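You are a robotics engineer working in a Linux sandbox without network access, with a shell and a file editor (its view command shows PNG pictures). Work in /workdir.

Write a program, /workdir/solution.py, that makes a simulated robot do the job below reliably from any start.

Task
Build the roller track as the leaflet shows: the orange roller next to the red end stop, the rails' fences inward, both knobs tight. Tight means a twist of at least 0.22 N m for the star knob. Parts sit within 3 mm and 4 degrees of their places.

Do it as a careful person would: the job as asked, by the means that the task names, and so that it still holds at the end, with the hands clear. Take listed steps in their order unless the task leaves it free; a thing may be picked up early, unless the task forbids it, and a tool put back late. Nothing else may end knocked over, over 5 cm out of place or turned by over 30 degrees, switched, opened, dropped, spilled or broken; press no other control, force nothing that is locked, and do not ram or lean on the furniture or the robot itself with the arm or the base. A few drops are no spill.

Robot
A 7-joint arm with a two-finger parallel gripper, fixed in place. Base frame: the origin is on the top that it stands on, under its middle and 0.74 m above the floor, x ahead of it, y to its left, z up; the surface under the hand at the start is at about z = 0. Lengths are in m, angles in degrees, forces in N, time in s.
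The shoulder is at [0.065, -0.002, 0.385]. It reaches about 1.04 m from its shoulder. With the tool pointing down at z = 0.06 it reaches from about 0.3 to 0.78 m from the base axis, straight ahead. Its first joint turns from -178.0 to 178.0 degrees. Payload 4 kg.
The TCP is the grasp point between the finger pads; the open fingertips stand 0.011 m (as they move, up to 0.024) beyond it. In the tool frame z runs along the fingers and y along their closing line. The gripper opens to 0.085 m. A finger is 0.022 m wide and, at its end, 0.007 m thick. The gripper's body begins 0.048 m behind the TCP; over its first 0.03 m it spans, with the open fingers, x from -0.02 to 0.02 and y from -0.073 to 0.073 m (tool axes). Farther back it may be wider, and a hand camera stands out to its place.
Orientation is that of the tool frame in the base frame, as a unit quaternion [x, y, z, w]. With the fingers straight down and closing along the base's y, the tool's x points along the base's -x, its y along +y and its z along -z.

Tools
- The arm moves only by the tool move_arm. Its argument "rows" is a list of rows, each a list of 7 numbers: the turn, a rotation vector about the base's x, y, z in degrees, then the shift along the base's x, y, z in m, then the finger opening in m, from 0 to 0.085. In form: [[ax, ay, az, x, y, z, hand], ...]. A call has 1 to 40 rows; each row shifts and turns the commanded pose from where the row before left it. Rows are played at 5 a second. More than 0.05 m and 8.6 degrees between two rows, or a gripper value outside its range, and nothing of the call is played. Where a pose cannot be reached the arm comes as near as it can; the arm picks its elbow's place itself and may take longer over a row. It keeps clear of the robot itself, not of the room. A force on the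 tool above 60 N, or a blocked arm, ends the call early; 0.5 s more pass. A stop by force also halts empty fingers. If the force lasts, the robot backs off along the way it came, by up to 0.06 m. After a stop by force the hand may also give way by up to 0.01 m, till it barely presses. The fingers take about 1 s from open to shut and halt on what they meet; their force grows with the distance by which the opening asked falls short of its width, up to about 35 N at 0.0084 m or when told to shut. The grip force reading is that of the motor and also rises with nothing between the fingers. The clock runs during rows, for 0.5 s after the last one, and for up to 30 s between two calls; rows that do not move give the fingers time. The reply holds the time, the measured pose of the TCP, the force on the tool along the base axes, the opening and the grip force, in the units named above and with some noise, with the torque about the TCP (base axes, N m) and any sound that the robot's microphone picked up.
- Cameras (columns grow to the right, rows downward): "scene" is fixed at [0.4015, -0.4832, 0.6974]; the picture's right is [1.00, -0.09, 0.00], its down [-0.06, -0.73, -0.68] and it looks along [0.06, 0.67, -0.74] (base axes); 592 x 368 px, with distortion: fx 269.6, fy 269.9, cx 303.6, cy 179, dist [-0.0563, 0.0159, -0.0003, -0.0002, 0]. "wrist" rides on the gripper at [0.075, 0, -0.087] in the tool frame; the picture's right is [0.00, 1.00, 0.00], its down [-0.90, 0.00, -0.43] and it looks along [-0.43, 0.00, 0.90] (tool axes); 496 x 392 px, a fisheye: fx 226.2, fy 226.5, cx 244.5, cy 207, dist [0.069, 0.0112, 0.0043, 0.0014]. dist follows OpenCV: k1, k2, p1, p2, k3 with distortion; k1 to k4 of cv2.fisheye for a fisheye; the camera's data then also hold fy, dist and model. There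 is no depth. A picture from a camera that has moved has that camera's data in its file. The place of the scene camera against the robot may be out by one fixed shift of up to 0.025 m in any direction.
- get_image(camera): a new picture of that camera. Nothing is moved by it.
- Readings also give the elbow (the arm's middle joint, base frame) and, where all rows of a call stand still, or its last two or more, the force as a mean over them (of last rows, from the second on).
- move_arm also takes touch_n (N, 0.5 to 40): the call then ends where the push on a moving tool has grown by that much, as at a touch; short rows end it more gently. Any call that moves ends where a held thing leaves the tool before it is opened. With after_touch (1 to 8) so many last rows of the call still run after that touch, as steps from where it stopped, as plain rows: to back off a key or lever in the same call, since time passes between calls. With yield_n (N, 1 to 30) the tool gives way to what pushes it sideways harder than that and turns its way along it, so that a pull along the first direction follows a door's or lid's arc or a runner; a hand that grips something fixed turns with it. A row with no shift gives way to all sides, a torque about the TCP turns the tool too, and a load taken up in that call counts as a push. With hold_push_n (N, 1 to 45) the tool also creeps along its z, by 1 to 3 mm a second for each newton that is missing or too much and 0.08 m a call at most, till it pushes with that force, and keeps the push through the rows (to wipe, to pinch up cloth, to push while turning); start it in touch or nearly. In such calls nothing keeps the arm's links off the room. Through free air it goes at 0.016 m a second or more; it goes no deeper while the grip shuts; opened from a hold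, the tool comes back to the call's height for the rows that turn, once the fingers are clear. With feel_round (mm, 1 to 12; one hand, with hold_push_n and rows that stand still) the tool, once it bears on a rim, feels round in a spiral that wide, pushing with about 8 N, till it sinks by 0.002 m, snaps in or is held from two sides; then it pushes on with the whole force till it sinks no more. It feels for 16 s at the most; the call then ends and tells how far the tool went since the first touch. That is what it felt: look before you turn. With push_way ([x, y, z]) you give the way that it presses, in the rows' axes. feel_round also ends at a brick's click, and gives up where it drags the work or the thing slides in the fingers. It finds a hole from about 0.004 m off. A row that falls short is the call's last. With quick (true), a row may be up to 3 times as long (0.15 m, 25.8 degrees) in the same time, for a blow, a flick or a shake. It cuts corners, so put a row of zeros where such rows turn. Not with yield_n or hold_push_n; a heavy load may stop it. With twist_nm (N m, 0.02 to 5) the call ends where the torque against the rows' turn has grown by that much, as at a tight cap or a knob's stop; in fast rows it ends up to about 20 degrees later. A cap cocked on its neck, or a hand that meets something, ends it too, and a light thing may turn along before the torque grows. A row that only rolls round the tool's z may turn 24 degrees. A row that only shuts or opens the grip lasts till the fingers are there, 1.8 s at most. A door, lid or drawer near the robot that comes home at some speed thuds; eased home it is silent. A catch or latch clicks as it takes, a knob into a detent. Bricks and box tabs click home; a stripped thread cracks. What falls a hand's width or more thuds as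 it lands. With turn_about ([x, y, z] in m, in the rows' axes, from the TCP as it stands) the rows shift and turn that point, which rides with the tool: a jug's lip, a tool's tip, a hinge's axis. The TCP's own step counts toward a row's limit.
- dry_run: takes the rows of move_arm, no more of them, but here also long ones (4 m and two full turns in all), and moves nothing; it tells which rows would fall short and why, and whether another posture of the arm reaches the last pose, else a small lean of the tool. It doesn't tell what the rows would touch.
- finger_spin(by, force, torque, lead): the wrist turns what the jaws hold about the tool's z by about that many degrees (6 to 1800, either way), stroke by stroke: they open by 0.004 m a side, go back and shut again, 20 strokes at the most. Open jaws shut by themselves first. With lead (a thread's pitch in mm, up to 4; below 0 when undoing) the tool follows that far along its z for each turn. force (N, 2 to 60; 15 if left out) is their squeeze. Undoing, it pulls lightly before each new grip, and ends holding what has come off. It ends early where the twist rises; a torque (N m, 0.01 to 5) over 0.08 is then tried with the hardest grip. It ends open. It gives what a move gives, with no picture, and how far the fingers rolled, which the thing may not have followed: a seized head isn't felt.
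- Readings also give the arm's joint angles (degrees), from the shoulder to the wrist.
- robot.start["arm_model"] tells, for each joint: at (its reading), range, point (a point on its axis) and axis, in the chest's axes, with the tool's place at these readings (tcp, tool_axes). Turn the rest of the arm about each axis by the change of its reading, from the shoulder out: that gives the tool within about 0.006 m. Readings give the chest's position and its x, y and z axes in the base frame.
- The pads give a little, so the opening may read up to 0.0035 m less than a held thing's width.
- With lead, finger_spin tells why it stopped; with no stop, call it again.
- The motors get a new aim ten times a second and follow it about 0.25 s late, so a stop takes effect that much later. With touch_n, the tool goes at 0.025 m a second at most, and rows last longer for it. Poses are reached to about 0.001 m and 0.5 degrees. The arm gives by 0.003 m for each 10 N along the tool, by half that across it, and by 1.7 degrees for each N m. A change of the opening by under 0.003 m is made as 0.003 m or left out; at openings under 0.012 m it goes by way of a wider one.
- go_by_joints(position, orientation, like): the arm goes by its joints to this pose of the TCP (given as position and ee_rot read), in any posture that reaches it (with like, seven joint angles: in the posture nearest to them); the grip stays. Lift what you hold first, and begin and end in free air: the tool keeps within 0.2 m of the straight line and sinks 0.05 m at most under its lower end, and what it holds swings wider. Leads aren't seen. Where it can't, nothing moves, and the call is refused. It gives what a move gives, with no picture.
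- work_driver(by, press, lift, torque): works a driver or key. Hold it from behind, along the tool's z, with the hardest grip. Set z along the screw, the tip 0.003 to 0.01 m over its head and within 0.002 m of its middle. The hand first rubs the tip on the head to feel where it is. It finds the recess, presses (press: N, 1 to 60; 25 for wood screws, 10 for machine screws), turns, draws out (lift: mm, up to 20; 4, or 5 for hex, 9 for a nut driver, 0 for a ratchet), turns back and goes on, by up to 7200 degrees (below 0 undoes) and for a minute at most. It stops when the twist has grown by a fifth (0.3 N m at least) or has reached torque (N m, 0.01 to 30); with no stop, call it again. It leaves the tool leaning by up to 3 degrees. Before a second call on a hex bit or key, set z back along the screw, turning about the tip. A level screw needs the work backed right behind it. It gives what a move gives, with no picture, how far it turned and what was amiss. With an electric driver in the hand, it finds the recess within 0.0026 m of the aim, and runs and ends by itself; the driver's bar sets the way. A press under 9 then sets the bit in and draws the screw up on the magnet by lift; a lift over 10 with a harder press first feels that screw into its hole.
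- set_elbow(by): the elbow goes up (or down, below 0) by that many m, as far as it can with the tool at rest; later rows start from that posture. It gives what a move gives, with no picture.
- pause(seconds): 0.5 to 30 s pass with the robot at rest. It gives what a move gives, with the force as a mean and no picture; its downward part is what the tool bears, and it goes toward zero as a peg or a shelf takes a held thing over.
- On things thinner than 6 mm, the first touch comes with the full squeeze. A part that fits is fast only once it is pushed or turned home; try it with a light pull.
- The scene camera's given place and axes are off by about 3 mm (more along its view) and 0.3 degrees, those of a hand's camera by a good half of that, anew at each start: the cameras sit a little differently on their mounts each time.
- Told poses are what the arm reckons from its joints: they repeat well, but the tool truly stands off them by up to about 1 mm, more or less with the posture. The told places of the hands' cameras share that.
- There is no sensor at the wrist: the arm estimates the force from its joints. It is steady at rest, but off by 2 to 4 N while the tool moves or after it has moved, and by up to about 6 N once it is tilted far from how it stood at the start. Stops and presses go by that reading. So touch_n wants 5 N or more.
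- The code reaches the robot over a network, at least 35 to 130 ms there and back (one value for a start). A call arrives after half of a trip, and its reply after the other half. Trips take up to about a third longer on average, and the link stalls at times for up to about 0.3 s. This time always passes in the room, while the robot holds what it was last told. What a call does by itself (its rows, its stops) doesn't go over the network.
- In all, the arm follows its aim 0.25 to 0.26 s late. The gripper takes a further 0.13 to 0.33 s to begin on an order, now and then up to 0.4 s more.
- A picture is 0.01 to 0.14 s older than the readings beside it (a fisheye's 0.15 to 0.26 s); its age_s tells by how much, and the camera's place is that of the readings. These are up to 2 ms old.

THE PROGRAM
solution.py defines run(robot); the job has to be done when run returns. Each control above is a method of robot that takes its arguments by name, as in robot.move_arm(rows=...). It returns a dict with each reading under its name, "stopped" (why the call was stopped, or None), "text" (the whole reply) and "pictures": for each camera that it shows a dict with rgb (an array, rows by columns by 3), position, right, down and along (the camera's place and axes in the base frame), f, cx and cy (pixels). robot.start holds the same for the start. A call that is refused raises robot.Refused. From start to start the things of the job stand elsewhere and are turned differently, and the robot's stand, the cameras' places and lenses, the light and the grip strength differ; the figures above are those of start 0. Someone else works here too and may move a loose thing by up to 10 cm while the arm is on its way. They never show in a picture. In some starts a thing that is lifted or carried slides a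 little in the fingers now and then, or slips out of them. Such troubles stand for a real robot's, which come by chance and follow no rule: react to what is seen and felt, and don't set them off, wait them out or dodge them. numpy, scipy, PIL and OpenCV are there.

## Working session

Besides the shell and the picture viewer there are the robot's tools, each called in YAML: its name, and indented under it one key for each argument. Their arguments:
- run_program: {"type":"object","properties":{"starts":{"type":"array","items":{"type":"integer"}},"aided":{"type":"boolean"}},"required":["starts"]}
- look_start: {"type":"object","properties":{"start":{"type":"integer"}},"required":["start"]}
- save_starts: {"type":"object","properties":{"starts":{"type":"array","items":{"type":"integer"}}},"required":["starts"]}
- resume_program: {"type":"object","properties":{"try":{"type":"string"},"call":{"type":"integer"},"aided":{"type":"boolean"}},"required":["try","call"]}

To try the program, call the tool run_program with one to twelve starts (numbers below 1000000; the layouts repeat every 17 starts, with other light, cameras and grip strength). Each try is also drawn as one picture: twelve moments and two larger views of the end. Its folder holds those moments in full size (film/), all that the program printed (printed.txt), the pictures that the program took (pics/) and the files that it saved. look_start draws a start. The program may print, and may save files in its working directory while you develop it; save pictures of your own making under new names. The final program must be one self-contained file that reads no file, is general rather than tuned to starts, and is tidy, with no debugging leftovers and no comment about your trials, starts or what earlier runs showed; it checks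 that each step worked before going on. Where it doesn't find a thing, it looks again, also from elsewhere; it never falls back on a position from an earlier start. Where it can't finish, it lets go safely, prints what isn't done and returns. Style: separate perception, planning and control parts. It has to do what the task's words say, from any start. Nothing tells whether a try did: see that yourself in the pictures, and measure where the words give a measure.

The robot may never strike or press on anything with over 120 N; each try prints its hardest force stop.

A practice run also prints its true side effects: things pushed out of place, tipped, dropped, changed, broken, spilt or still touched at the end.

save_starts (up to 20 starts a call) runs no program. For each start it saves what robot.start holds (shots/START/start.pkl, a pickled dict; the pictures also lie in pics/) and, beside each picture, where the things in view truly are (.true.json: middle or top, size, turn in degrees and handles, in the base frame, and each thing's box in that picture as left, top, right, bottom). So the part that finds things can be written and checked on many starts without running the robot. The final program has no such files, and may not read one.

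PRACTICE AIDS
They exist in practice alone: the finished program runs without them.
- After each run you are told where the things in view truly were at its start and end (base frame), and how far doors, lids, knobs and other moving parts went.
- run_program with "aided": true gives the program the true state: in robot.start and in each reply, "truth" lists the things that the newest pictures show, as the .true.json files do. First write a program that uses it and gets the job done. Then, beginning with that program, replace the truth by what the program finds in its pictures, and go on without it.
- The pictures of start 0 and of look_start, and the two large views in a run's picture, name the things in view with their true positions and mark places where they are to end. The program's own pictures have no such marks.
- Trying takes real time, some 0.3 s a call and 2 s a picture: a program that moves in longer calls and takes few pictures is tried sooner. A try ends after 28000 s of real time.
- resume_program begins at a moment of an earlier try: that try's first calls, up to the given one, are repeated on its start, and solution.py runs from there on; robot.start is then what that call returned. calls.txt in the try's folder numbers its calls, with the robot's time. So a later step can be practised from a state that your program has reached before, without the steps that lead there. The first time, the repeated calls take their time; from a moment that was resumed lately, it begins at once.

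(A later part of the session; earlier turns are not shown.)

run_program:
  starts: [0]
  aided: true

```text
start 0: the program ran to its end; ended at 37 s after 33 calls; force stops 0; side effects: none; picture: runs/002_start0/film.png
truly, at the start (base frame, m): steel roller middle [0.33, 0.637, 0.019], turned -90.0 degrees; steel roller middle [0.33, 0.413, 0.019], turned -90.0 degrees; steel roller middle [0.33, 0.525, 0.019], turned -90.0 degrees; steel roller middle [0.33, 0.469, 0.019], turned -90.0 degrees; brake roller middle [0.33, 0.581, 0.019], turned -90.0 degrees; guide rail middle [0.282, -0.014, 0.013], turned -3.0 degrees; guide rail middle [0.39, -0.123, 0.013], turned 0.0 degrees; star knob middle [0.414, -0.284, 0.02], turned 42.0 degrees; star knob middle [0.331, -0.224, 0.02], turned -117.0 degrees; track frame middle [0.33, 0.2, 0.039], turned -90.0 degrees
truly, at the end (base frame, m): steel roller middle [0.33, 0.637, 0.019], turned -90.0 degrees; steel roller middle [0.33, 0.413, 0.019], turned -90.0 degrees; steel roller middle [0.33, 0.525, 0.019], turned -90.0 degrees; steel roller middle [0.33, 0.469, 0.019], turned -90.0 degrees; brake roller middle [0.33, 0.581, 0.019], turned -90.0 degrees; guide rail middle [0.282, -0.014, 0.013], turned -3.0 degrees; guide rail middle [0.39, -0.123, 0.013], turned 0.0 degrees; star knob middle [0.414, -0.284, 0.02], turned 42.0 degrees; star knob middle [0.331, -0.224, 0.02], turned -117.0 degrees; track frame middle [0.33, 0.2, 0.039], turned -90.0 degrees; leaflet middle [0.636, 0.245, 0.133], turned -86.0 degrees
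41.4, 19.4, 20.2, 135.6, 46.8, 4.0, 110.3] stop None
 t 9.8 p [0.359, 0.201, 0.1297] q [0.001, 1.0, 0.0, -0.002] F [0.0, 1.0, -0.7] T [-0.06, 0.02, 0.0] g 0.0853 0.1 J [23.7, 36.1, -13.5, 122.1, 19.3, 24.1, 127.4] stop None
 t 11.8 p [0.2706, 0.1999, 0.109] q [-0.002, 1.0, 0.0, 0.0] F [-0.6, 0.8, -0.5] T [-0.05, -0.08, 0.02] g 0.0853 0.1 J [38.6, 35.4, -6.1, 135.9, 21.7, 9.5, 115.2] stop None
 t 13.2 p [0.2691, 0.3011, 0.1104] q [0.001, 1.0, -0.002, 0.0] F [0.6, 2.2, 0.1] T [-0.26, -0.02, 0.07] g 0.0853 0.0 J [49.2, 38.7, -8.2, 121.6, 15.0, 20.8, 110.2] stop None
 t 17.2 p [0.2715, 0.0992, 0.12] q [0.0, 1.0, 0.002, 0.0] F [0.5, 0.5, -1.0] T [0.0, 0.13, 0.03] g 0.0853 0.1 J [-5.2, 39.6, -41.4, 145.0, 83.4, 25.0, 68.4] stop None
 t 19.4 p [0.2992, -0.0141, 0.1204] q [0.0, 1.0, 0.001, -0.003] F [0.8, 2.4, 0.8] T [-0.35, 0.13, -0.01] g 0.0853 0.0 J [-50.8, 73.5, -85.2, 143.0, 83.3, 73.9, 89.5] stop None
 t 20.6 p [0.3008, -0.0137, 0.0694] q [0.0, 1.0, -0.001, 0.002] F [0.0, 0.5, -0.6] T [-0.05, -0.05, 0.04] g 0.0853 0.0 J [-48.4, 81.3, -76.3, 144.0, 96.2, 75.1, 84.5] stop None
 t 22.0 p [0.3898, -0.1234, 0.0703] q [0.0, 1.0, 0.001, 0.0] F [0.0, 1.7, -0.3] T [-0.29, 0.03, -0.1] g 0.0853 0.1 J [-64.2, 76.8, -73.3, 123.4, 87.7, 68.9, 123.1] stop None
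 t 23.3 p [0.3494, -0.2239, 0.0702] q [0.0, 1.0, 0.001, 0.001] F [0.0, 1.2, 0.4] T [-0.22, 0.11, 0.03] g 0.0853 0.0 J [-80.9, 76.4, -72.7, 120.9, 86.7, 68.2, 142.6] stop None
 t 24.3 p [0.3499, -0.2241, 0.1502] q [0.001, 1.0, -0.003, 0.002] F [-1.8, 0.0, 0.0] T [-0.04, -0.22, 0.04] g 0.0853 0.0 J [-83.1, 67.8, -81.6, 119.7, 74.5, 72.3, 147.3] stop None
 t 28.7 p [0.3498, 0.4713, 0.1494] q [0.001, 1.0, 0.0, -0.001] F [0.4, 1.1, -1.2] T [-0.24, 0.12, -0.02] g 0.0853 0.1 J [27.3, 70.5, -71.1, 80.7, 66.9, 75.7, 78.2] stop None
 t 30.6 p [0.3312, 0.4698, 0.0704] q [-0.003, 1.0, 0.0, 0.001] F [-0.2, 0.6, 0.0] T [-0.11, 0.02, -0.02] g 0.0853 0.1 J [28.9, 76.4, -66.4, 84.6, 73.2, 68.5, 72.9] stop None
 t 32.4 p [0.3301, 0.4702, 0.1497] q [0.002, 1.0, -0.001, 0.0] F [-0.1, 0.6, -2.1] T [-0.12, -0.01, -0.08] g 0.0853 0.1 J [28.1, 69.8, -71.1, 83.3, 66.9, 74.9, 74.9] stop None
 t 35.5 p [0.3292, 0.2489, 0.1499] q [0.708, 0.707, 0.002, -0.001] F [-1.0, 0.3, -1.8] T [-0.05, -0.15, 0.0] g 0.0853 0.1 J [3.3, 50.1, -60.3, 119.7, 61.3, 49.4, -11.5] stop None
 t 36.8 p [0.2401, 0.2203, 0.0998] q [0.707, 0.707, 0.003, 0.001] F [0.3, 1.3, -0.2] T [-0.15, -0.02, 0.0] g 0.0853 0.0 J [18.8, 47.4, -44.9, 136.4, 81.0, 31.8, -42.0] stop None
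```

```bash
cd /workdir; ls -R runs/002_start0 | head -80; cut -c1-900 runs/002_start0/printed.txt | head -50; head -20 runs/002_start0/calls.txt
```

```text
runs/002_start0:
calls.txt
film
film.png
log.pkl
pics
printed.txt
solution.py

runs/002_start0/film:
00_0s.png
01_7s.png
02_7s.png
03_12s.png
04_17s.png
05_17s.png
06_23s.png
07_23s.png
08_29s.png
09_36s.png
10_36s.png
11_37s.png

runs/002_start0/pics:
000_scene.json
000_scene.png
000_wrist.json
000_wrist.png
003_wrist.json
003_wrist.png
005_wrist.json
005_wrist.png
008_wrist.json
008_wrist.png
010_wrist.json
010_wrist.png
012_wrist.json
012_wrist.png
015_wrist.json
015_wrist.png
017_wrist.json
017_wrist.png
020_wrist.json
020_wrist.png
023_wrist.json
023_wrist.png
025_wrist.json
025_wrist.png
028_wrist.json
028_wrist.png
033_wrist.json
033_wrist.png
037_wrist.json
037_wrist.png
039_wrist.json
039_wrist.png
['stopped', 'text', 'time', 'position', 'ee_rot', 'force', 'ft_torque', 'grip_width', 'grip_force', 'joint angles', 'elbow', 'chest position', 'chest axes', 'truth', 'pictures', 'arm_model']
['Refused', 'start']
time: 2.2
position: [0.3297, 0.1997, 0.2507]
ee_rot: [0.002, 1.0, 0.002, -0.001]
force: [-0.3, 1.4, -1.6]
ft_torque: [-0.16, -0.04, 0.04]
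grip_width: 0.0853
grip_force: 0.0
joint angles: [29.0, 16.9, -8.7, 119.8, 3.3, 43.4, 140.0]
elbow: [0.169, 0.0541, 0.788]
joints allow a turn about the tool's z of: [360.0, -110.0]
chest position: [-0.0001, 0.0001, 0.3847]
chest axes: [[1.0, 0.0, 0.0], [0.0, 1.0, 0.0], [0.0, 0.0, 1.0]]
['stopped', 'text', 'time', 'position', 'ee_rot', 'force', 'ft_torque', 'grip_width', 'grip_force', 'joint angles', 'elbow', "joints allow a turn about the tool's z of", 'chest position', 'chest axes', 'truth', 'pictures'] []
 t 3.1 p [0.3297, 0.1998, 0.2508] q [0.002, 1.0, 0.0, 0.0] F [0.2, 1.5, -1.6] T [-0.16, 0.02, 0.01] g 0.0853 0.1 J [29.4, 16.9, -8.6, 119.8, 3.6, 43.5, 139.5] stop None
taken
['stopped', 'text', 'taken', 'truth', 'pictures']
 t 4.7 p [0.4206, 0.2004, 0.2191] q [-0.001, 0.976, -0.001, 0.216] F [-0.3, 0.9, -1.6] T [0.01, -0.18, 0.02] g 0.0853 0.1 J [57.7, 22.2, 21.5, 130.3, 38.9, 11.9, 104.1] stop None
 t 6.7 p [0.4408, 0.2996, 0.2214] q [-0.001, 0.976, -0.001, 0.217] F [-0.7, 1.7, -1.3] T [-0.15, -0.25, 0.0] g 0.0853 0.0 J [59.6, 28.9, 13.0, 114.9, 32.9, 23.5, 102.3] stop None
 t 8.3 p [0.4392, 0.12, 0.2197] q [-0.001, 0.976, 0.003, 0.218] F [-0.8, 0.0, -1.9] T [0.14, -0.13, 0.04] g 0.0853 0.0 J [41.4, 19.4, 20.2, 135.6, 46.8, 4.0, 110.3] stop None
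 t 9.8 p [0.359, 0.201, 0.1297] q [0.001, 1.0, 0.0, -0.002] F [0.0, 1.0, -0.7] T [-0.06, 0.02, 0.0] g 0.0853 0.1 J [23.7, 36.1, -13.5, 122.1, 19.3, 24.1, 127.4] stop None
 t 11.8 p [0.2706, 0.1999, 0.109] q [-0.002, 1.0, 0.0, 0.0] F [-0.6, 0.8, -0.5] T [-0.05, -0.08, 0.02] g 0.0853 0.1 J [38.6, 35.4, -6.1, 135.9, 21.7, 9.5, 115.2] stop None
 t 13.2 p [0.2691, 0.3011, 0.1104] q [0.001, 1.0, -0.002, 0.0] F [0.6, 2.2, 0.1] T [-0.26, -0.02, 0.07] g 0.0853 0.0 J [49.2, 38.7, -8.2, 121.6, 15.0, 20.8, 110.2] stop None
 t 17.2 p [0.2715, 0.0992, 0.12] q [0.0, 1.0, 0.002, 0.0] F [0.5, 0.5, -1.0] T [0.0, 0.13, 0.03] g 0.0853 0.1 J [-5.2, 39.6, -41.4, 145.0, 83.4, 25.0, 68.4] stop None
 t 19.4 p [0.2992, -0.0141, 0.1204] q [0.0, 1.0, 0.001, -0.003] F [0.8, 2.4, 0.8] T [-0.35, 0.13, -0.01] g 0.0853 0.0 J [-50.8, 73.5, -85.2, 143.0, 83.3, 73.9, 89.5] stop None
 t 20.6 p [0.3008, -0.0137, 0.0694] q [0.0, 1.0, -0.001, 0.002] F [0.0, 0.5, -0.6] T [-0.05, -0.05, 0.04] g 0.0853 0.0 J [-48.4, 81.3, -76.3, 144.0, 96.2, 75.1, 84.5] stop None
 t 22.0 p [0.3898, -0.1234, 0.0703] q [0.0, 1.0, 0.001, 0.0] F [0.0, 1.7, -0.3] T [-0.29, 0.03, -0.1] g 0.0853 0.1 J [-64.2, 76.8, -73.3, 123.4, 87.7, 68.9, 123.1] stop None
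 t 23.3 p [0.3494, -0.2239, 0.0702] q [0.0, 1.0, 0.001, 0.001] F [0.0, 1.2, 0.4] T [-0.22, 0.11, 0.03] g 0.0853 0.0 J [-80.9, 76.4, -72.7, 120.9, 86.7, 68.2, 142.6] stop None
 t 24.3 p [0.3499, -0.2241, 0.1502] q [0.001, 1.0, -0.003, 0.002] F [-1.8, 0.0, 0.0] T [-0.04, -0.22, 0.04] g 0.0853 0.0 J [-83.1, 67.8, -81.6, 119.7, 74.5, 72.3, 147.3] stop None
 t 28.7 p [0.3498, 0.4713, 0.1494] q [0.001, 1.0, 0.0, -0.001] F [0.4, 1.1, -1.2] T [-0.24, 0.12, -0.02] g 0.0853 0.1 J [27.3, 70.5, -71.1, 80.7, 66.9, 75.7, 78.2] stop None
 t 30.6 p [0.3312, 0.4698, 0.0704] q [-0.003, 1.0, 0.0, 0.001] F [-0.2, 0.6, 0.0] T [-0.11, 0.02, -0.02] g 0.0853 0.1 J [28.9, 76.4, -66.4, 84.6, 73.2, 68.5, 72.9] stop None
 t 32.4 p [0.3301, 0.4702, 0.1497] q [0.002, 1.0, -0.001, 0.0] F [-0.1, 0.6, -2.1] T [-0.12, -0.01, -0.08] g 0.0853 0.1 J [28.1, 69.8, -71.1, 83.3, 66.9, 74.9, 74.9] stop None
 t 35.5 p [0.3292, 0.2489, 0.1499] q [0.708, 0.707, 0.002, -0.001] F [-1.0, 0.3, -1.8] T [-0.05, -0.15, 0.0] g 0.0853 0.1 J [3.3, 50.1, -60.3, 119.7, 61.3, 49.4, -11.5] stop None
 t 36.8 p [0.2401, 0.2203, 0.0998] q [0.707, 0.707, 0.003, 0.001] F [0.3, 1.3, -0.2] T [-0.15, -0.02, 0.0] g 0.0853 0.0 J [18.8, 47.4, -44.9, 136.4, 81.0, 31.8, -42.0] stop None
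1 2.2 s move_arm
2 3.1 s move_arm
3 3.2 s get_image
4 4.7 s move_arm
5 4.7 s get_image
6 6.7 s move_arm
7 6.7 s get_image
8 8.3 s move_arm
9 8.4 s get_image
10 9.8 s move_arm
11 9.9 s get_image
12 11.8 s move_arm
13 11.9 s get_image
14 13.2 s move_arm
15 13.2 s get_image
16 17.2 s move_arm
17 17.2 s get_image
18 19.4 s move_arm
19 20.6 s move_arm
20 20.6 s get_image
```

```bash
cd /workdir; cat > dev/mont.py <<'EOF'
import sys,cv2,numpy as np
# mont.py out cols scale rot files...
out,cols,sc,rot=sys.argv[1],int(sys.argv[2]),float(sys.argv[3]),int(sys.argv[4])
ims=[cv2.imread(f) for f in sys.argv[5:]]
h,w=ims[0].shape[:2]
ims=[cv2.resize(i,(int(w*sc),int(h*sc)),interpolation=cv2.INTER_CUBIC) for i in ims]
if rot: ims=[i[::-1,::-1].copy() for i in ims]
for i,f in zip(ims,sys.argv[5:]): cv2.putText(i,f.split('/')[-1][:-4],(3,14),0,0.5,(0,255,0),1)
while len(ims)%cols: ims.append(ims[0]*0)
cv2.imwrite(out,np.vstack([np.hstack(ims[r:r+cols]) for r in range(0,len(ims),cols)]))
EOF
P=runs/002_start0/pics; python3 dev/mont.py m1.png 2 2 1 $P/00[358]_wrist.png $P/010_wrist.png;  python3 dev/mont.py m2.png 2 2 0 $P/01[257]_wrist.png $P/020_wrist.png; python3 dev/mont.py m3.png 2 2 0 $P/02[358]_wrist.png $P/033_wrist.png;python3 dev/mont.py m4.png 2 2 0 $P/03[79]_wrist.png
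```

```text
(no output)
```

View /workdir/m1.png

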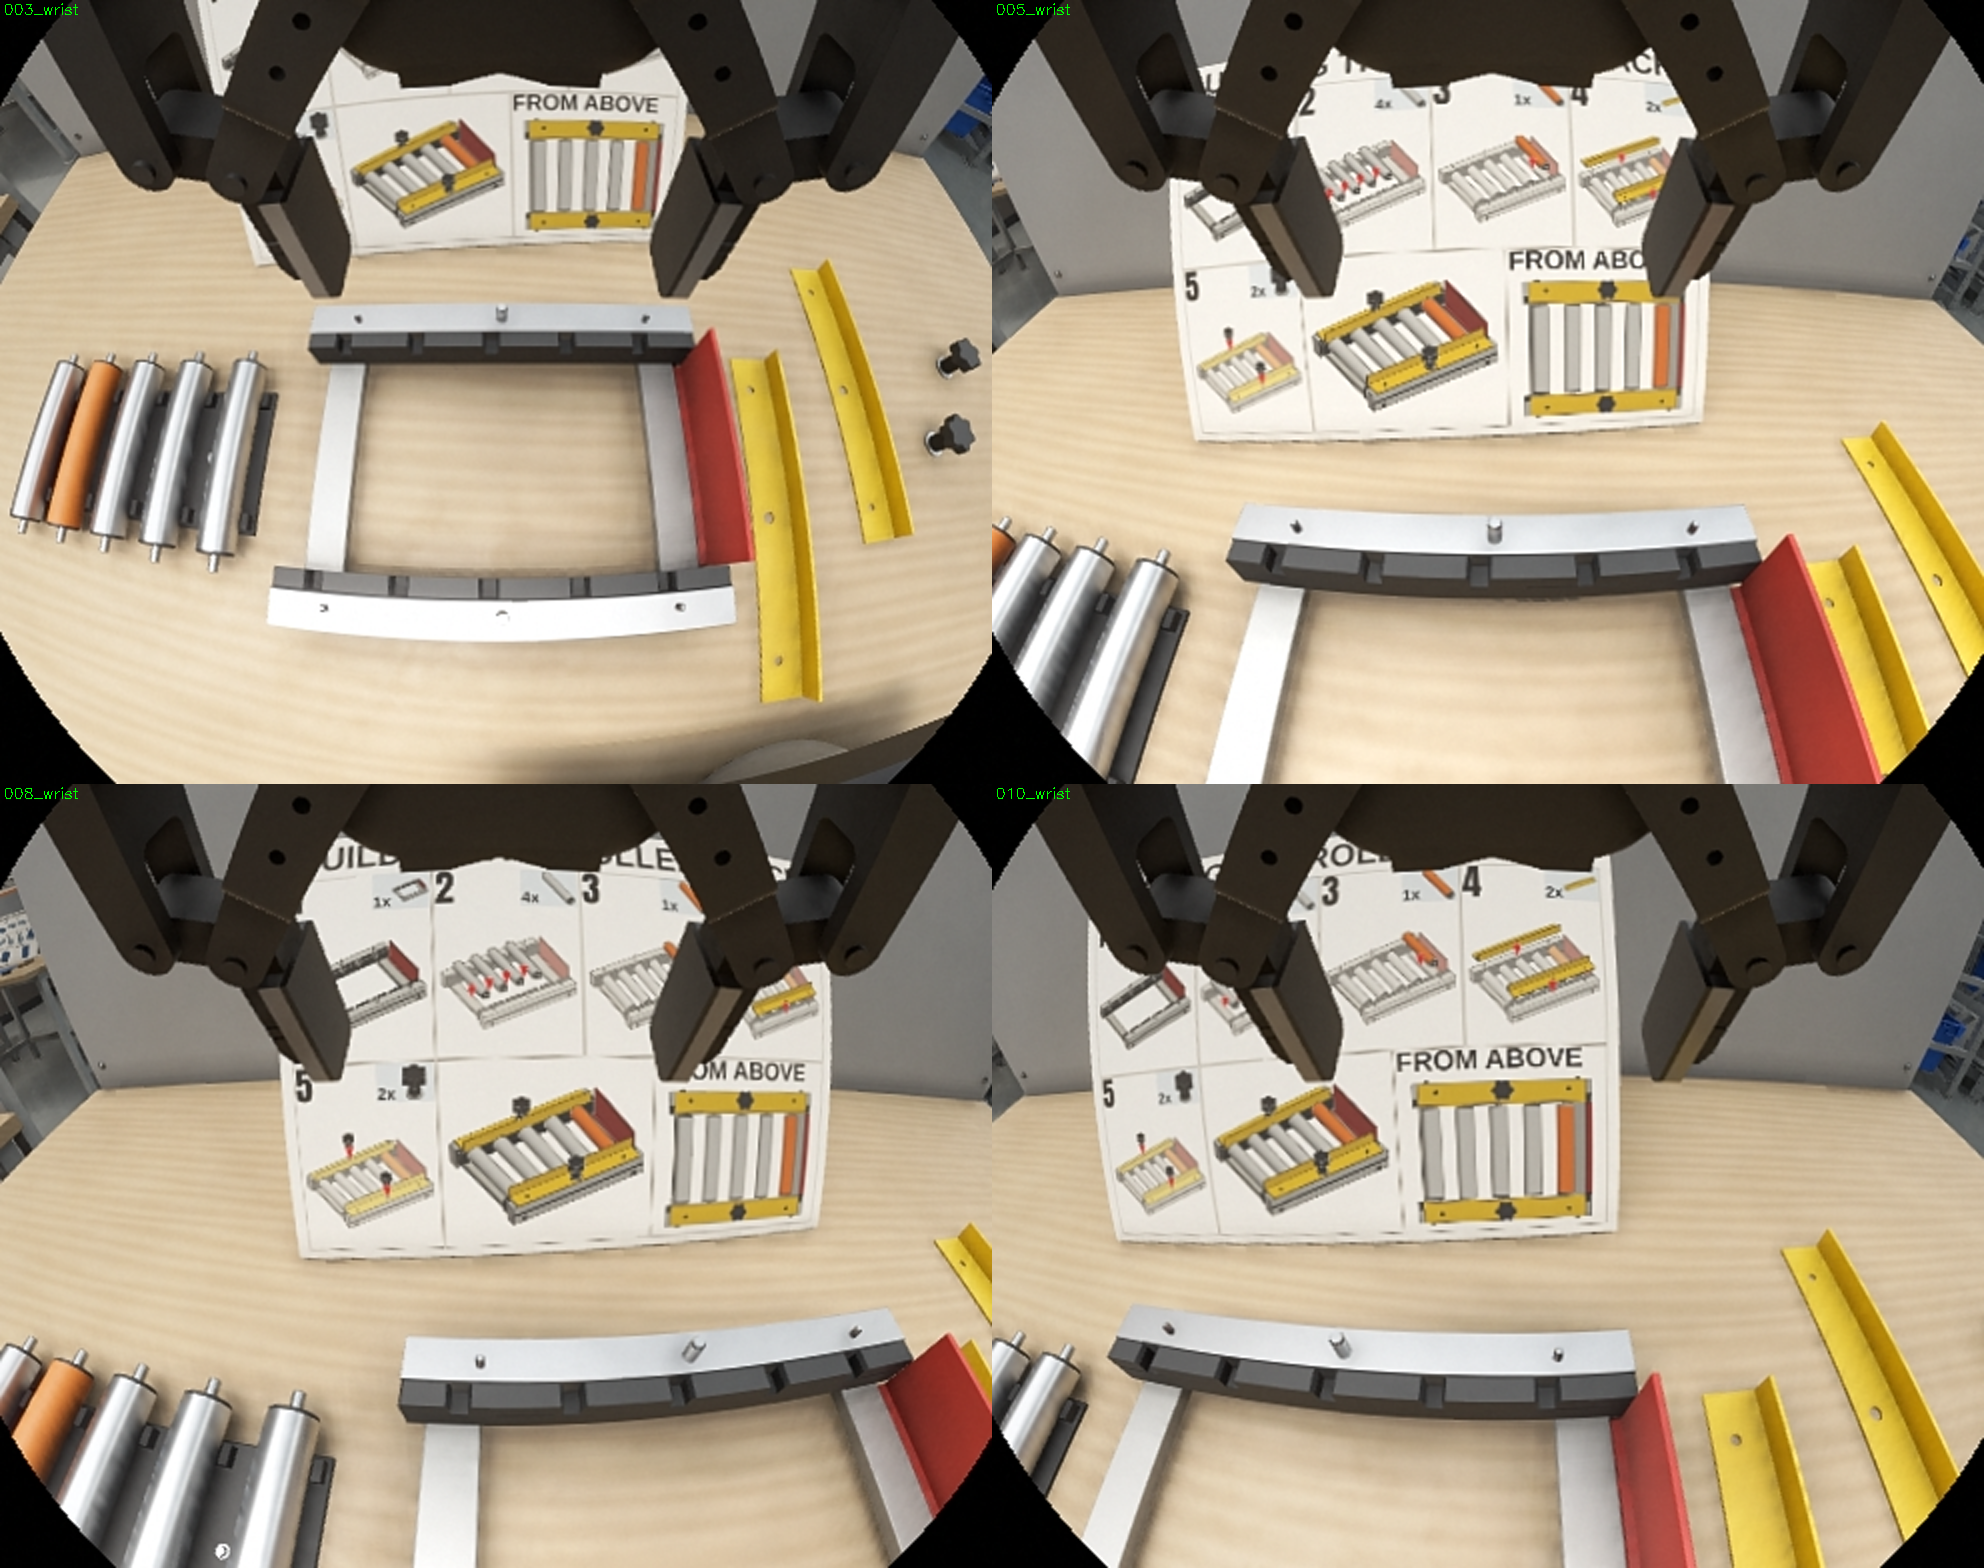

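View /workdir/m2.png

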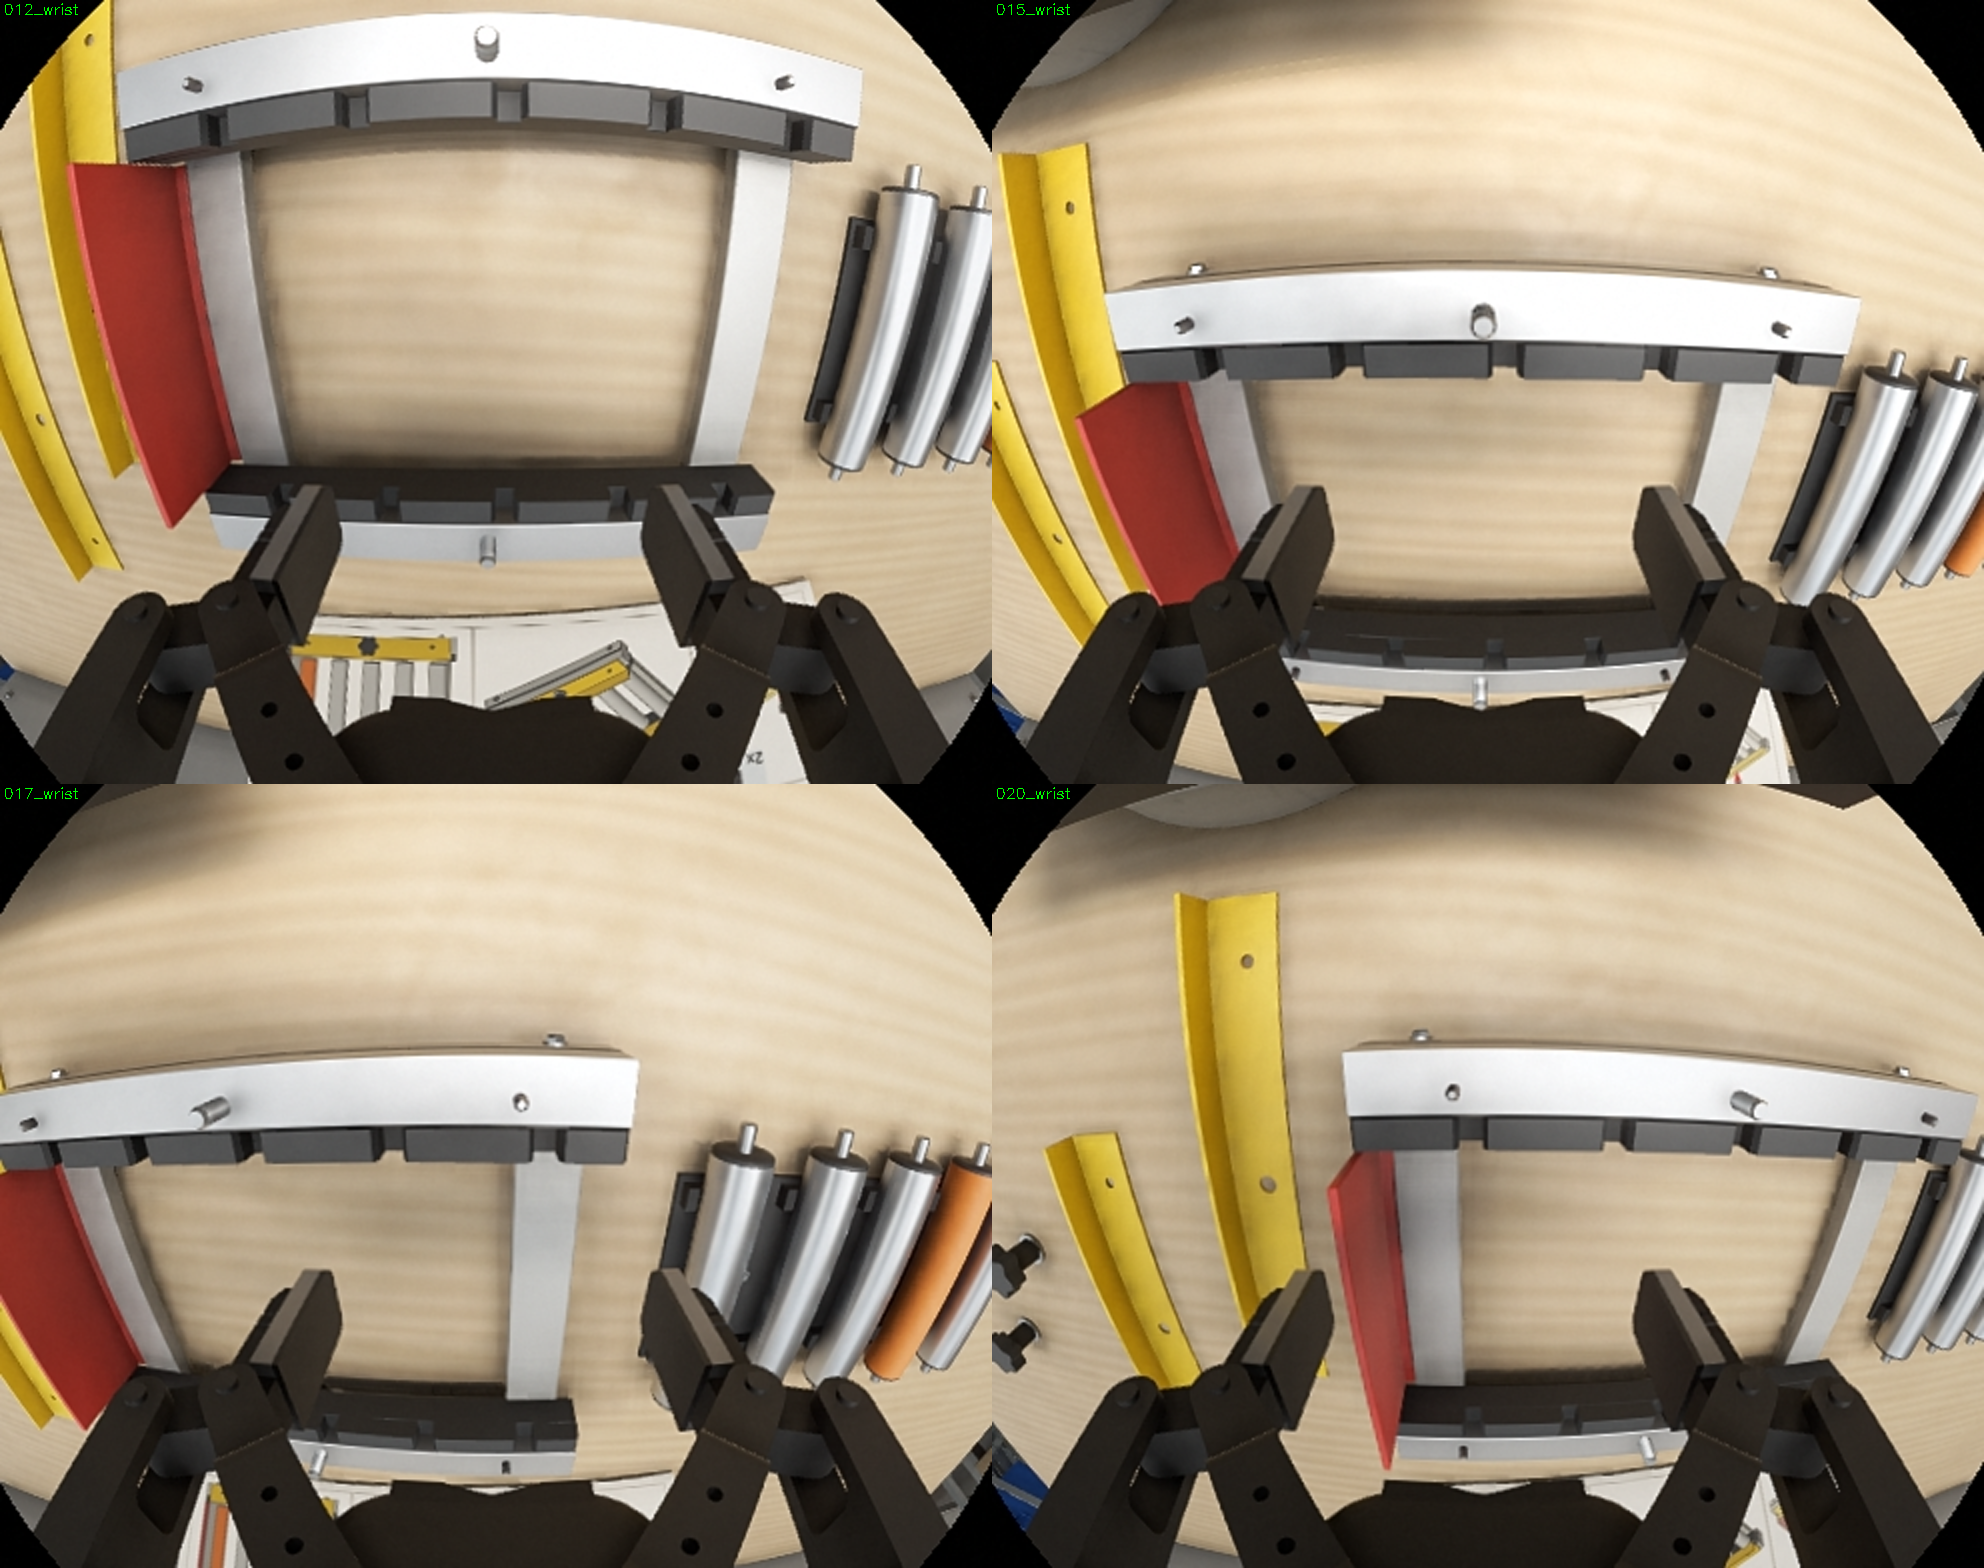

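View /workdir/m3.png

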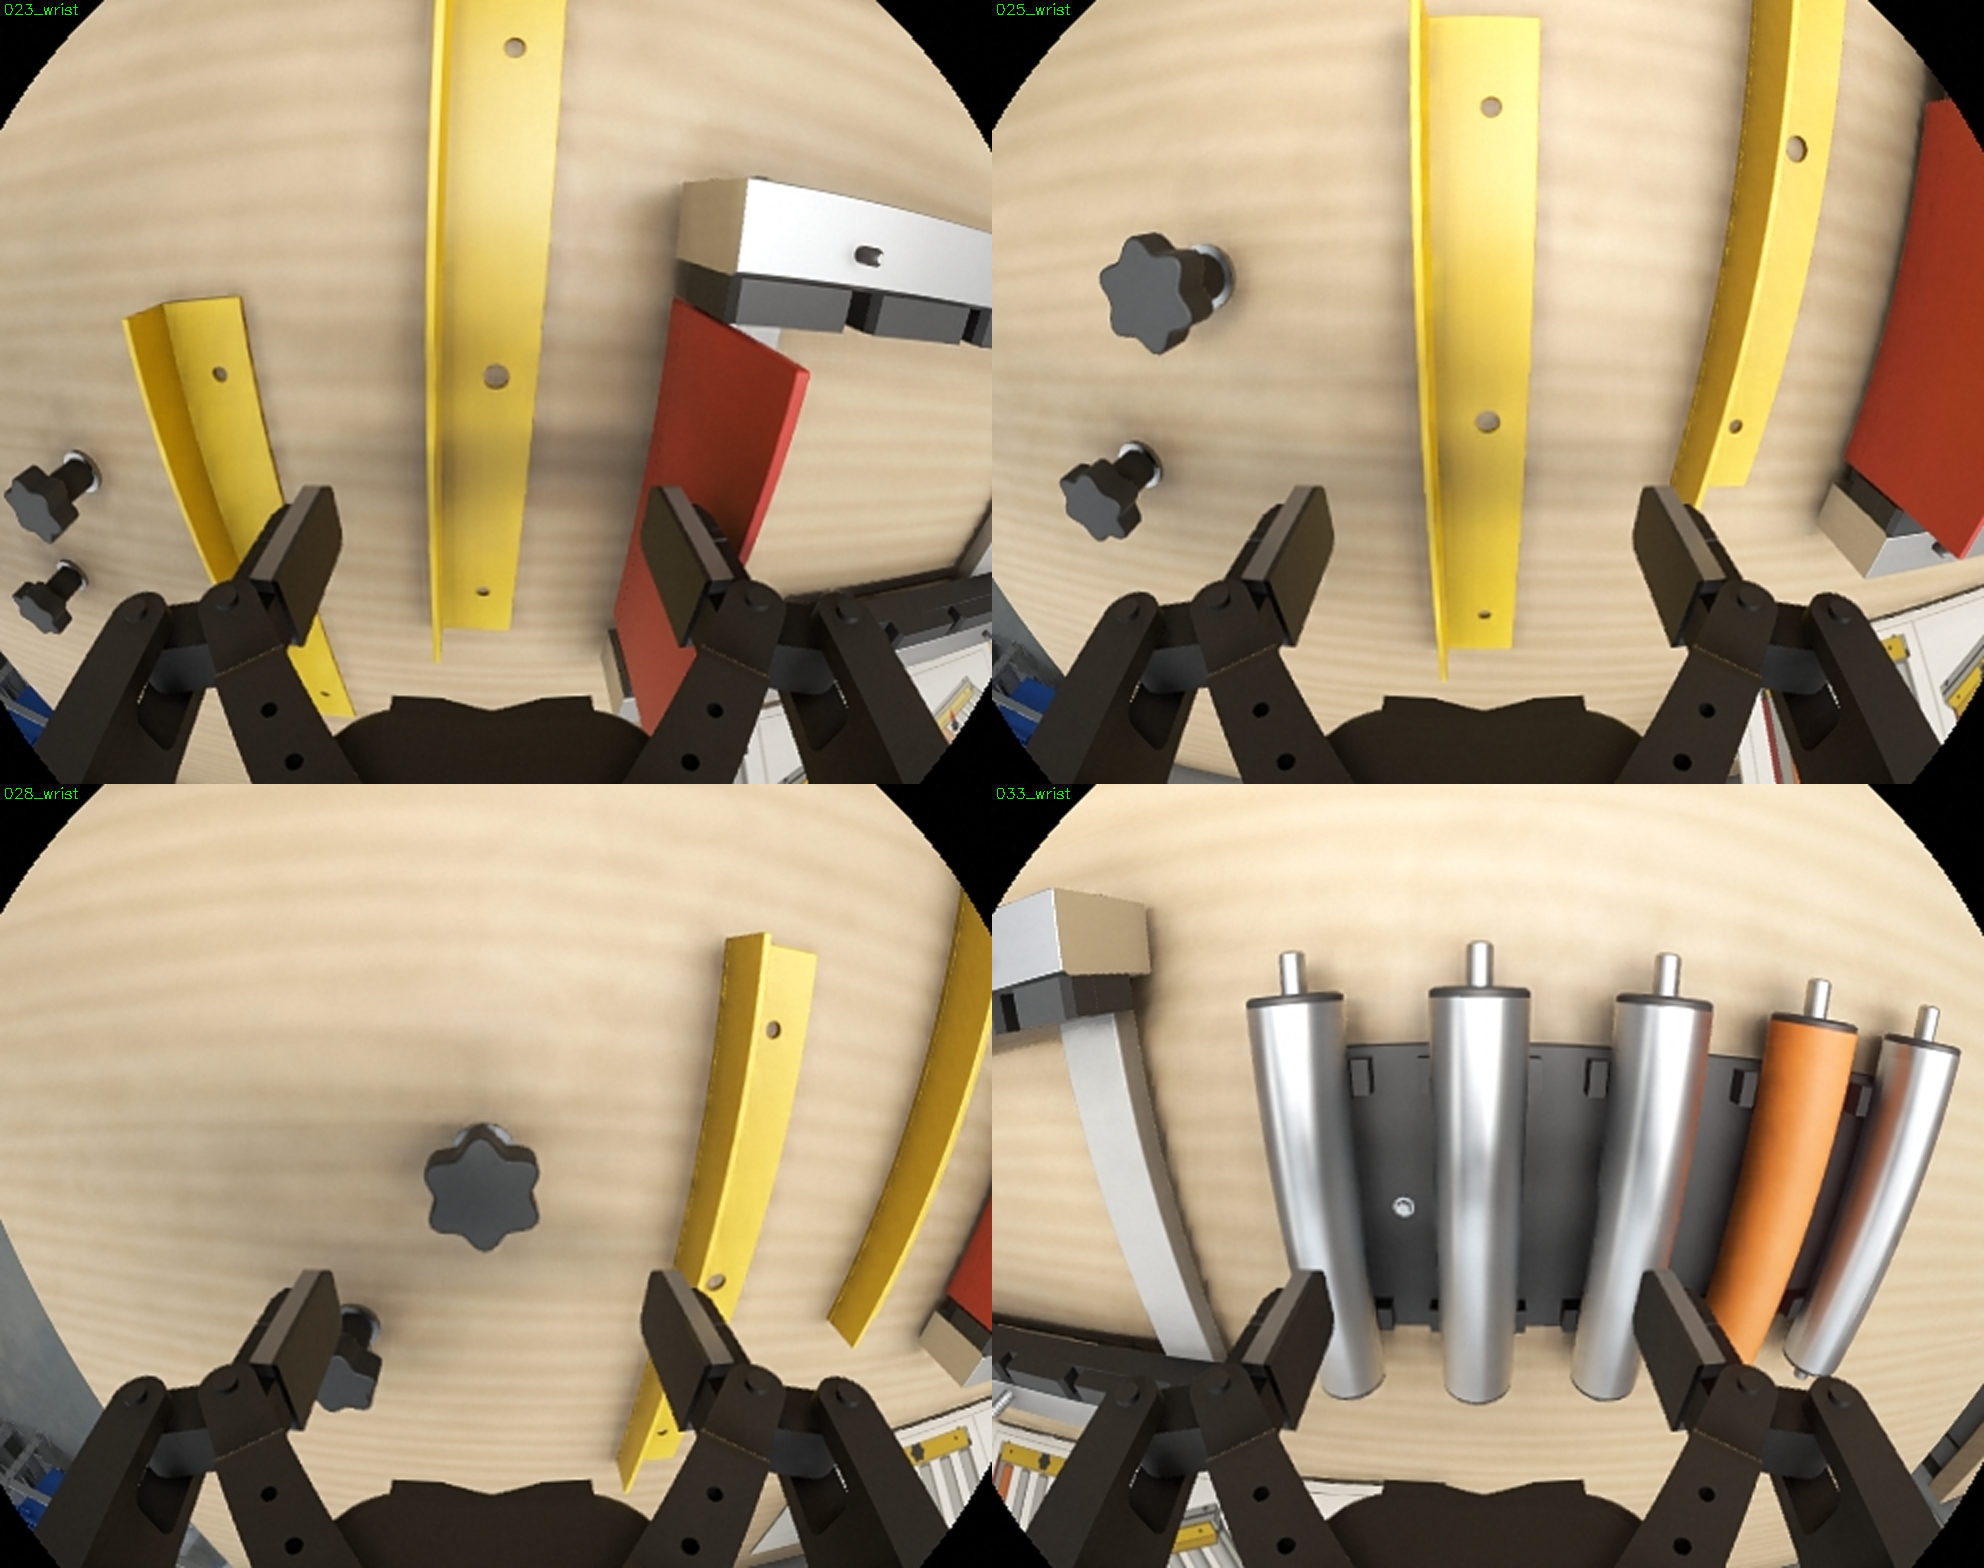

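```bash
cd /workdir; cat > dev/cam.py <<'EOF'
import numpy as np, cv2, json, pickle
class Cam:
    def __init__(s, p):
        s.rgb = p['rgb']; s.o = np.array(p['position'], float)
        M = np.array([p['right'], p['down'], p['along']], float)
        U, _, Vt = np.linalg.svd(M); s.M = U @ Vt
        s.f = np.array([p['f'], p.get('fy', p['f'])]); s.c = np.array([p['cx'], p['cy']]); s.k = np.array(p['dist'], float)
        s.fish = p.get('model') == 'fisheye'
    def proj(s, P):
        Q = (np.asarray(P, float) - s.o) @ s.M.T
        x, y, z = Q[..., 0], Q[..., 1], Q[..., 2]
        if s.fish:
            r = np.hypot(x, y) + 1e-12; t = np.arctan2(r, z); t2 = t * t; k = s.k
            d = t * (1 + t2 * (k[0] + t2 * (k[1] + t2 * (k[2] + t2 * k[3])))) / r
            uv = np.stack([x * d, y * d], -1)
        else:
            x = x / z; y = y / z; r2 = x * x + y * y; k1, k2, p1, p2, k3 = s.k
            g = 1 + r2 * (k1 + r2 * (k2 + r2 * k3))
            uv = np.stack([x * g + 2 * p1 * x * y + p2 * (r2 + 2 * x * x), y * g + p1 * (r2 + 2 * y * y) + 2 * p2 * x * y], -1)
        return uv * s.f + s.c
    def ray(s, uv):
        q = (np.asarray(uv, float) - s.c) / s.f
        rd = np.linalg.norm(q, axis=-1) + 1e-12; t = rd.copy(); k = s.k
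        for _ in range(20):
            t2 = t * t; t = rd / (1 + t2 * (k[0] + t2 * (k[1] + t2 * (k[2] + t2 * k[3]))))
        d = np.concatenate([q * (np.sin(t) / rd)[..., None], np.cos(t)[..., None]], -1)
        return d @ s.M
    def hit(s, uv, z):
        d = s.ray(uv); return s.o + d * ((z - s.o[2]) / d[..., 2])[..., None]
    def ortho(s, x0, x1, y0, y1, z, res):
        # rows: x, cols: y
        X, Y = np.meshgrid(np.arange(x0, x1, res), np.arange(y0, y1, res), indexing='ij')
        uv = s.proj(np.stack([X, Y, X * 0 + z], -1)).astype(np.float32)
        return cv2.remap(s.rgb, uv[..., 0], uv[..., 1], cv2.INTER_CUBIC)
def load(path):
    p = json.load(open(path + '.json')); p['rgb'] = cv2.imread(path + '.png')[..., ::-1].copy(); return Cam(p)
def tri(obs):
    A = np.zeros((3, 3)); b = np.zeros(3)
    for c, uv in obs:
        d = c.ray(np.array(uv, float)); M = np.eye(3) - np.outer(d, d); A += M; b += M @ c.o
    P = np.linalg.solve(A, b)
    return P, [np.round(c.proj(P) - uv, 1).tolist() for c, uv in obs]
def grid(im, x0, y0, res, step=0.01):
    im = im.copy(); H, W = im.shape[:2]
    for i in range(int(np.ceil(x0 / step)), int((x0 + H * res) / step) + 1):
        r = int(round((i * step - x0) / res)); cv2.line(im, (0, r), (8, r), (255, 0, 0), 1); cv2.putText(im, '%d' % round(i * step * 1000), (10, r + 4), 0, 0.35, (255, 0, 0), 1)
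    for i in range(int(np.ceil(y0 / step)), int((y0 + W * res) / step) + 1):
        r = int(round((i * step - y0) / res)); cv2.line(im, (r, 0), (r, 8), (255, 0, 0), 1); cv2.putText(im, '%d' % round(i * step * 1000), (r - 10, 18), 0, 0.35, (255, 0, 0), 1)
    return im
def save(n, im): cv2.imwrite(n, im[..., ::-1])
EOF
cat > dev/t1.py <<'EOF'
import sys; sys.path.insert(0,'dev')
from cam import *
P='runs/002_start0/pics/%03d_wrist'
c={i:load(P%i) for i in (3,5,8,10,12,15,17,20,23,25,28,33,37,39)}
def m(i,x,y):  # from 2x montage coordinates
    x%=992;y%=784
    return (c[i],((x+.5)/2-.5,(y+.5)/2-.5))
def t(n,*o):
    p,e=tri(o);print(n,np.round(p*1000,1),e)
t('stud top',m(12,486,38),m(15,1484,326),m(17,200,1116),m(20,1758,1109))
t('pinA top',m(12,188,83),m(15,1180,326),m(20,1452,1094),m(23,877,257))
t('pinB top',m(12,790,82),m(15,1787,331),m(17,521,1103),m(20,1935,1120))
t('beam outer corner B',m(12,862,69),m(15,1860,297),m(17,638,1059),m(33,1053,889))
t('beam inner corner B',m(12,858,126),m(15,1850,354),m(17,632,1129),m(33,1060,972))
t('beam outer corner A',m(12,117,72),m(20,1342,1052),m(23,749,179))
t('beam inner corner A',m(12,122,128),m(20,1350,1117),m(23,740,274))
t('red top near',m(12,68,163),m(15,1076,417),m(20,1328,1189),m(23,808,372))
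t('knob',m(25,1146,292),m(28,482,1194),m(23,35,508))
t('rail1 mid hole',m(23,496,377),m(25,1797,149),m(20,1268,1184))
t('rail1 hole a',m(23,514,47),m(20,1247,961),m(15,1069,208))
t('rail1 hole b',m(23,483,591),m(25,1735,426))
t('roller axle end',m(33,1291,953),m(17,749,1125),m(12,913,167))
EOF
python3 dev/t1.py
```

```text
stud top [229.4 200.4  61.5] [[0.4, 2.4], [-0.1, -2.0], [-1.1, 2.4], [1.0, -2.2]]
pinA top [229.2  90.2  53.5] [[-0.5, 2.0], [-0.7, -0.1], [1.2, -2.4], [0.4, 0.7]]
pinB top [229.4 310.7  54.1] [[-0.5, 1.8], [-0.0, -0.7], [-0.8, 0.8], [1.2, -1.1]]
beam outer corner B [214.5 350.4  47.3] [[-0.5, 2.4], [0.9, -0.7], [-0.9, -0.1], [-0.9, -2.0]]
beam inner corner B [238.3 350.4  48.6] [[0.4, 2.3], [-0.1, -0.4], [-0.5, -0.8], [-1.0, -1.6]]
beam outer corner A [214.5  50.5  46.8] [[-0.9, 2.0], [0.8, -2.1], [0.7, -0.0]]
beam inner corner A [238.4  51.2  47.3] [[-0.8, 2.4], [0.5, -2.3], [1.2, -0.3]]
red top near [253.4  52.   79.6] [[-1.1, 1.9], [-0.9, -0.1], [2.2, -2.1], [-0.2, 0.3]]
knob [ 331.6 -225.8   36.8] [[-0.4, 0.7], [0.6, 0.5], [-0.1, -0.8]]
rail1 mid hole [284.9 -11.3   4.4] [[0.1, 0.6], [0.2, 0.6], [-0.3, -0.8]]
rail1 hole a [175.3  -6.    3.2] [[0.3, 1.8], [-0.1, -1.0], [-0.4, -0.1]]
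rail1 hole b [394.1 -17.    4. ] [[-0.2, -0.3], [0.2, 0.3]]
roller axle end [242.2 413.4  22.4] [[-0.6, -0.6], [-0.2, -1.1], [0.3, 1.4]]
```

```bash
cd /workdir; cat > dev/base.py <<'EOF'
import numpy as np, cv2, pickle, time
from scipy.spatial.transform import Rotation as Rot

def down(yaw, pitch=0.0):
    """tool orientation, fingers down; yaw 0: closing along base y, camera toward -x; pitch>0: wrist leans to +x (camera on the upper side)"""
    return Rot.from_euler('z', yaw, degrees=True) * Rot.from_euler('y', pitch, degrees=True) * Rot.from_quat([0, 1, 0, 0])

class Arm:
    def __init__(s, robot):
        s.r = robot; s.last = robot.start; s.grip = min(0.085, robot.start['grip_width']); s.log = []
    @property
    def p(s): return np.array(s.last['position'], float)
    @property
    def R(s): return Rot.from_quat(s.last['ee_rot'])
    def rows(s, rows, **k):
        s.last = s.r.move_arm(rows=[[float(v) for v in r] for r in rows], **k); s.grip = rows[-1][6]
        return s.last
    def go(s, p, R=None, grip=None, step=0.04, astep=8.0, still=0, **k):
        R = s.R if R is None else R
        g = s.grip if grip is None else grip
        d = np.array(p) - s.p; a = (R * s.R.inv()).as_rotvec(degrees=True)
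        n = int(max(1, np.ceil(np.linalg.norm(d) / step), np.ceil(np.linalg.norm(a) / astep)))
        rows = [list(a / n) + list(d / n) + [g]] * n + [[0]*6+[g]]*still
        while rows:
            s.rows(rows[:40], **k); rows = rows[40:]
            if s.last['stopped']: break
        return s.last
    def show(s, tag=''):
        l = s.last
        print(tag, 't', l['time'], 'p', l['position'], 'q', l['ee_rot'], 'F', l['force'], 'T', l['ft_torque'], 'g', l['grip_width'], l['grip_force'], 'J', l['joint angles'], 'stop', l['stopped'])
    def snap(s, name, cam='wrist'):
        s.last = s.r.pause(seconds=0.8)
        s.show(name)
        r = s.r.get_image(camera=cam)
        s.log.append((name, s.last, r))
        pickle.dump(s.log, open('log.pkl', 'wb'))
        return r
EOF
cat dev/base.py > solution.py; cat >> solution.py <<'EOF'

def run(robot):
    a = Arm(robot)
    a.go([0.33, 0.25, 0.25], down(-90)); a.snap('a')
    a.go([0.30, 0.20, 0.20], down(-180)); a.snap('b')
    a.go([0.36, 0.20, 0.13], down(-180)); a.snap('c')
    a.go([0.36, 0.28, 0.11], down(-180)); a.snap('d')
    a.go([0.36, 0.12, 0.13], down(-180)); a.snap('e')
    a.go([0.42, 0.20, 0.11], down(-180)); a.snap('f')
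    a.go([0.43, 0.22, 0.11], down(-90)); a.snap('g')
    a.go([0.33, 0.22, 0.12], down(-90)); a.snap('h')
    a.go([0.24, 0.25, 0.11], down(-90)); a.snap('i')
    a.go([0.30, 0.24, 0.12], down(-10)); a.snap('j')
    a.go([0.33, 0.24, 0.14], down(-120))
    a.go([0.33, 0.24, 0.14], down(-270)); a.snap('k')
    a.go([0.40, 0.24, 0.10], down(-270)); a.snap('l')
    a.go([0.33, 0.45, 0.10], down(-180)); a.snap('m')
    a.go([0.33, 0.50, 0.08], down(-90)); a.snap('n')
    a.go([0.33, 0.40, 0.15], down(-180))
    a.go([0.36, -0.06, 0.15], down(-180)); a.snap('o')
    a.go([0.36, -0.10, 0.07], down(-180)); a.snap('p')
    a.go([0.39, -0.14, 0.07], down(-270)); a.snap('q')
    a.go([0.33, -0.25, 0.07], down(-180)); a.snap('r')
    a.go([0.37, -0.25, 0.055], down(-180, -25)); a.snap('s')
    a.go([0.37, -0.25, 0.2], down(-180, 0))
    a.go([0.33, -0.15, 0.2], down(-180, -30)); a.snap('base')
    a.go([0.42, -0.24, 0.35], down(-180)); a.snap('hand1', 'scene')
    a.go([0.42, -0.24, 0.35], down(-270)); a.snap('hand2', 'scene')
    a.go([0.42, -0.24, 0.35], down(-270), grip=0.032); a.snap('hand3', 'scene'); a.snap('g32')
    a.go([0.42, -0.24, 0.35], down(-180), grip=0.0); a.snap('hand4', 'scene'); a.snap('g0')
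    a.go([0.33, 0.1, 0.25], down(-180))
    for x in (0.30, 0.28, 0.25, 0.2):
        r = robot.dry_run(rows=[[0,0,0,x-0.33,0,0,0.05],[0,0,0,0,0,-0.15,0.05]])
        print(x, {k: v for k, v in r.items()})
    r = robot.dry_run(rows=[[0,25,0,0,0,0,0.05],[0,0,0,0.18-0.33,0,0,0.05],[0,0,0,0,0,-0.15,0.05],[0,0,-20,0,0,0,0.05],[0,0,110,0,0,0,0.05]])
    print(r)
EOF
```

```text
(no output)
```

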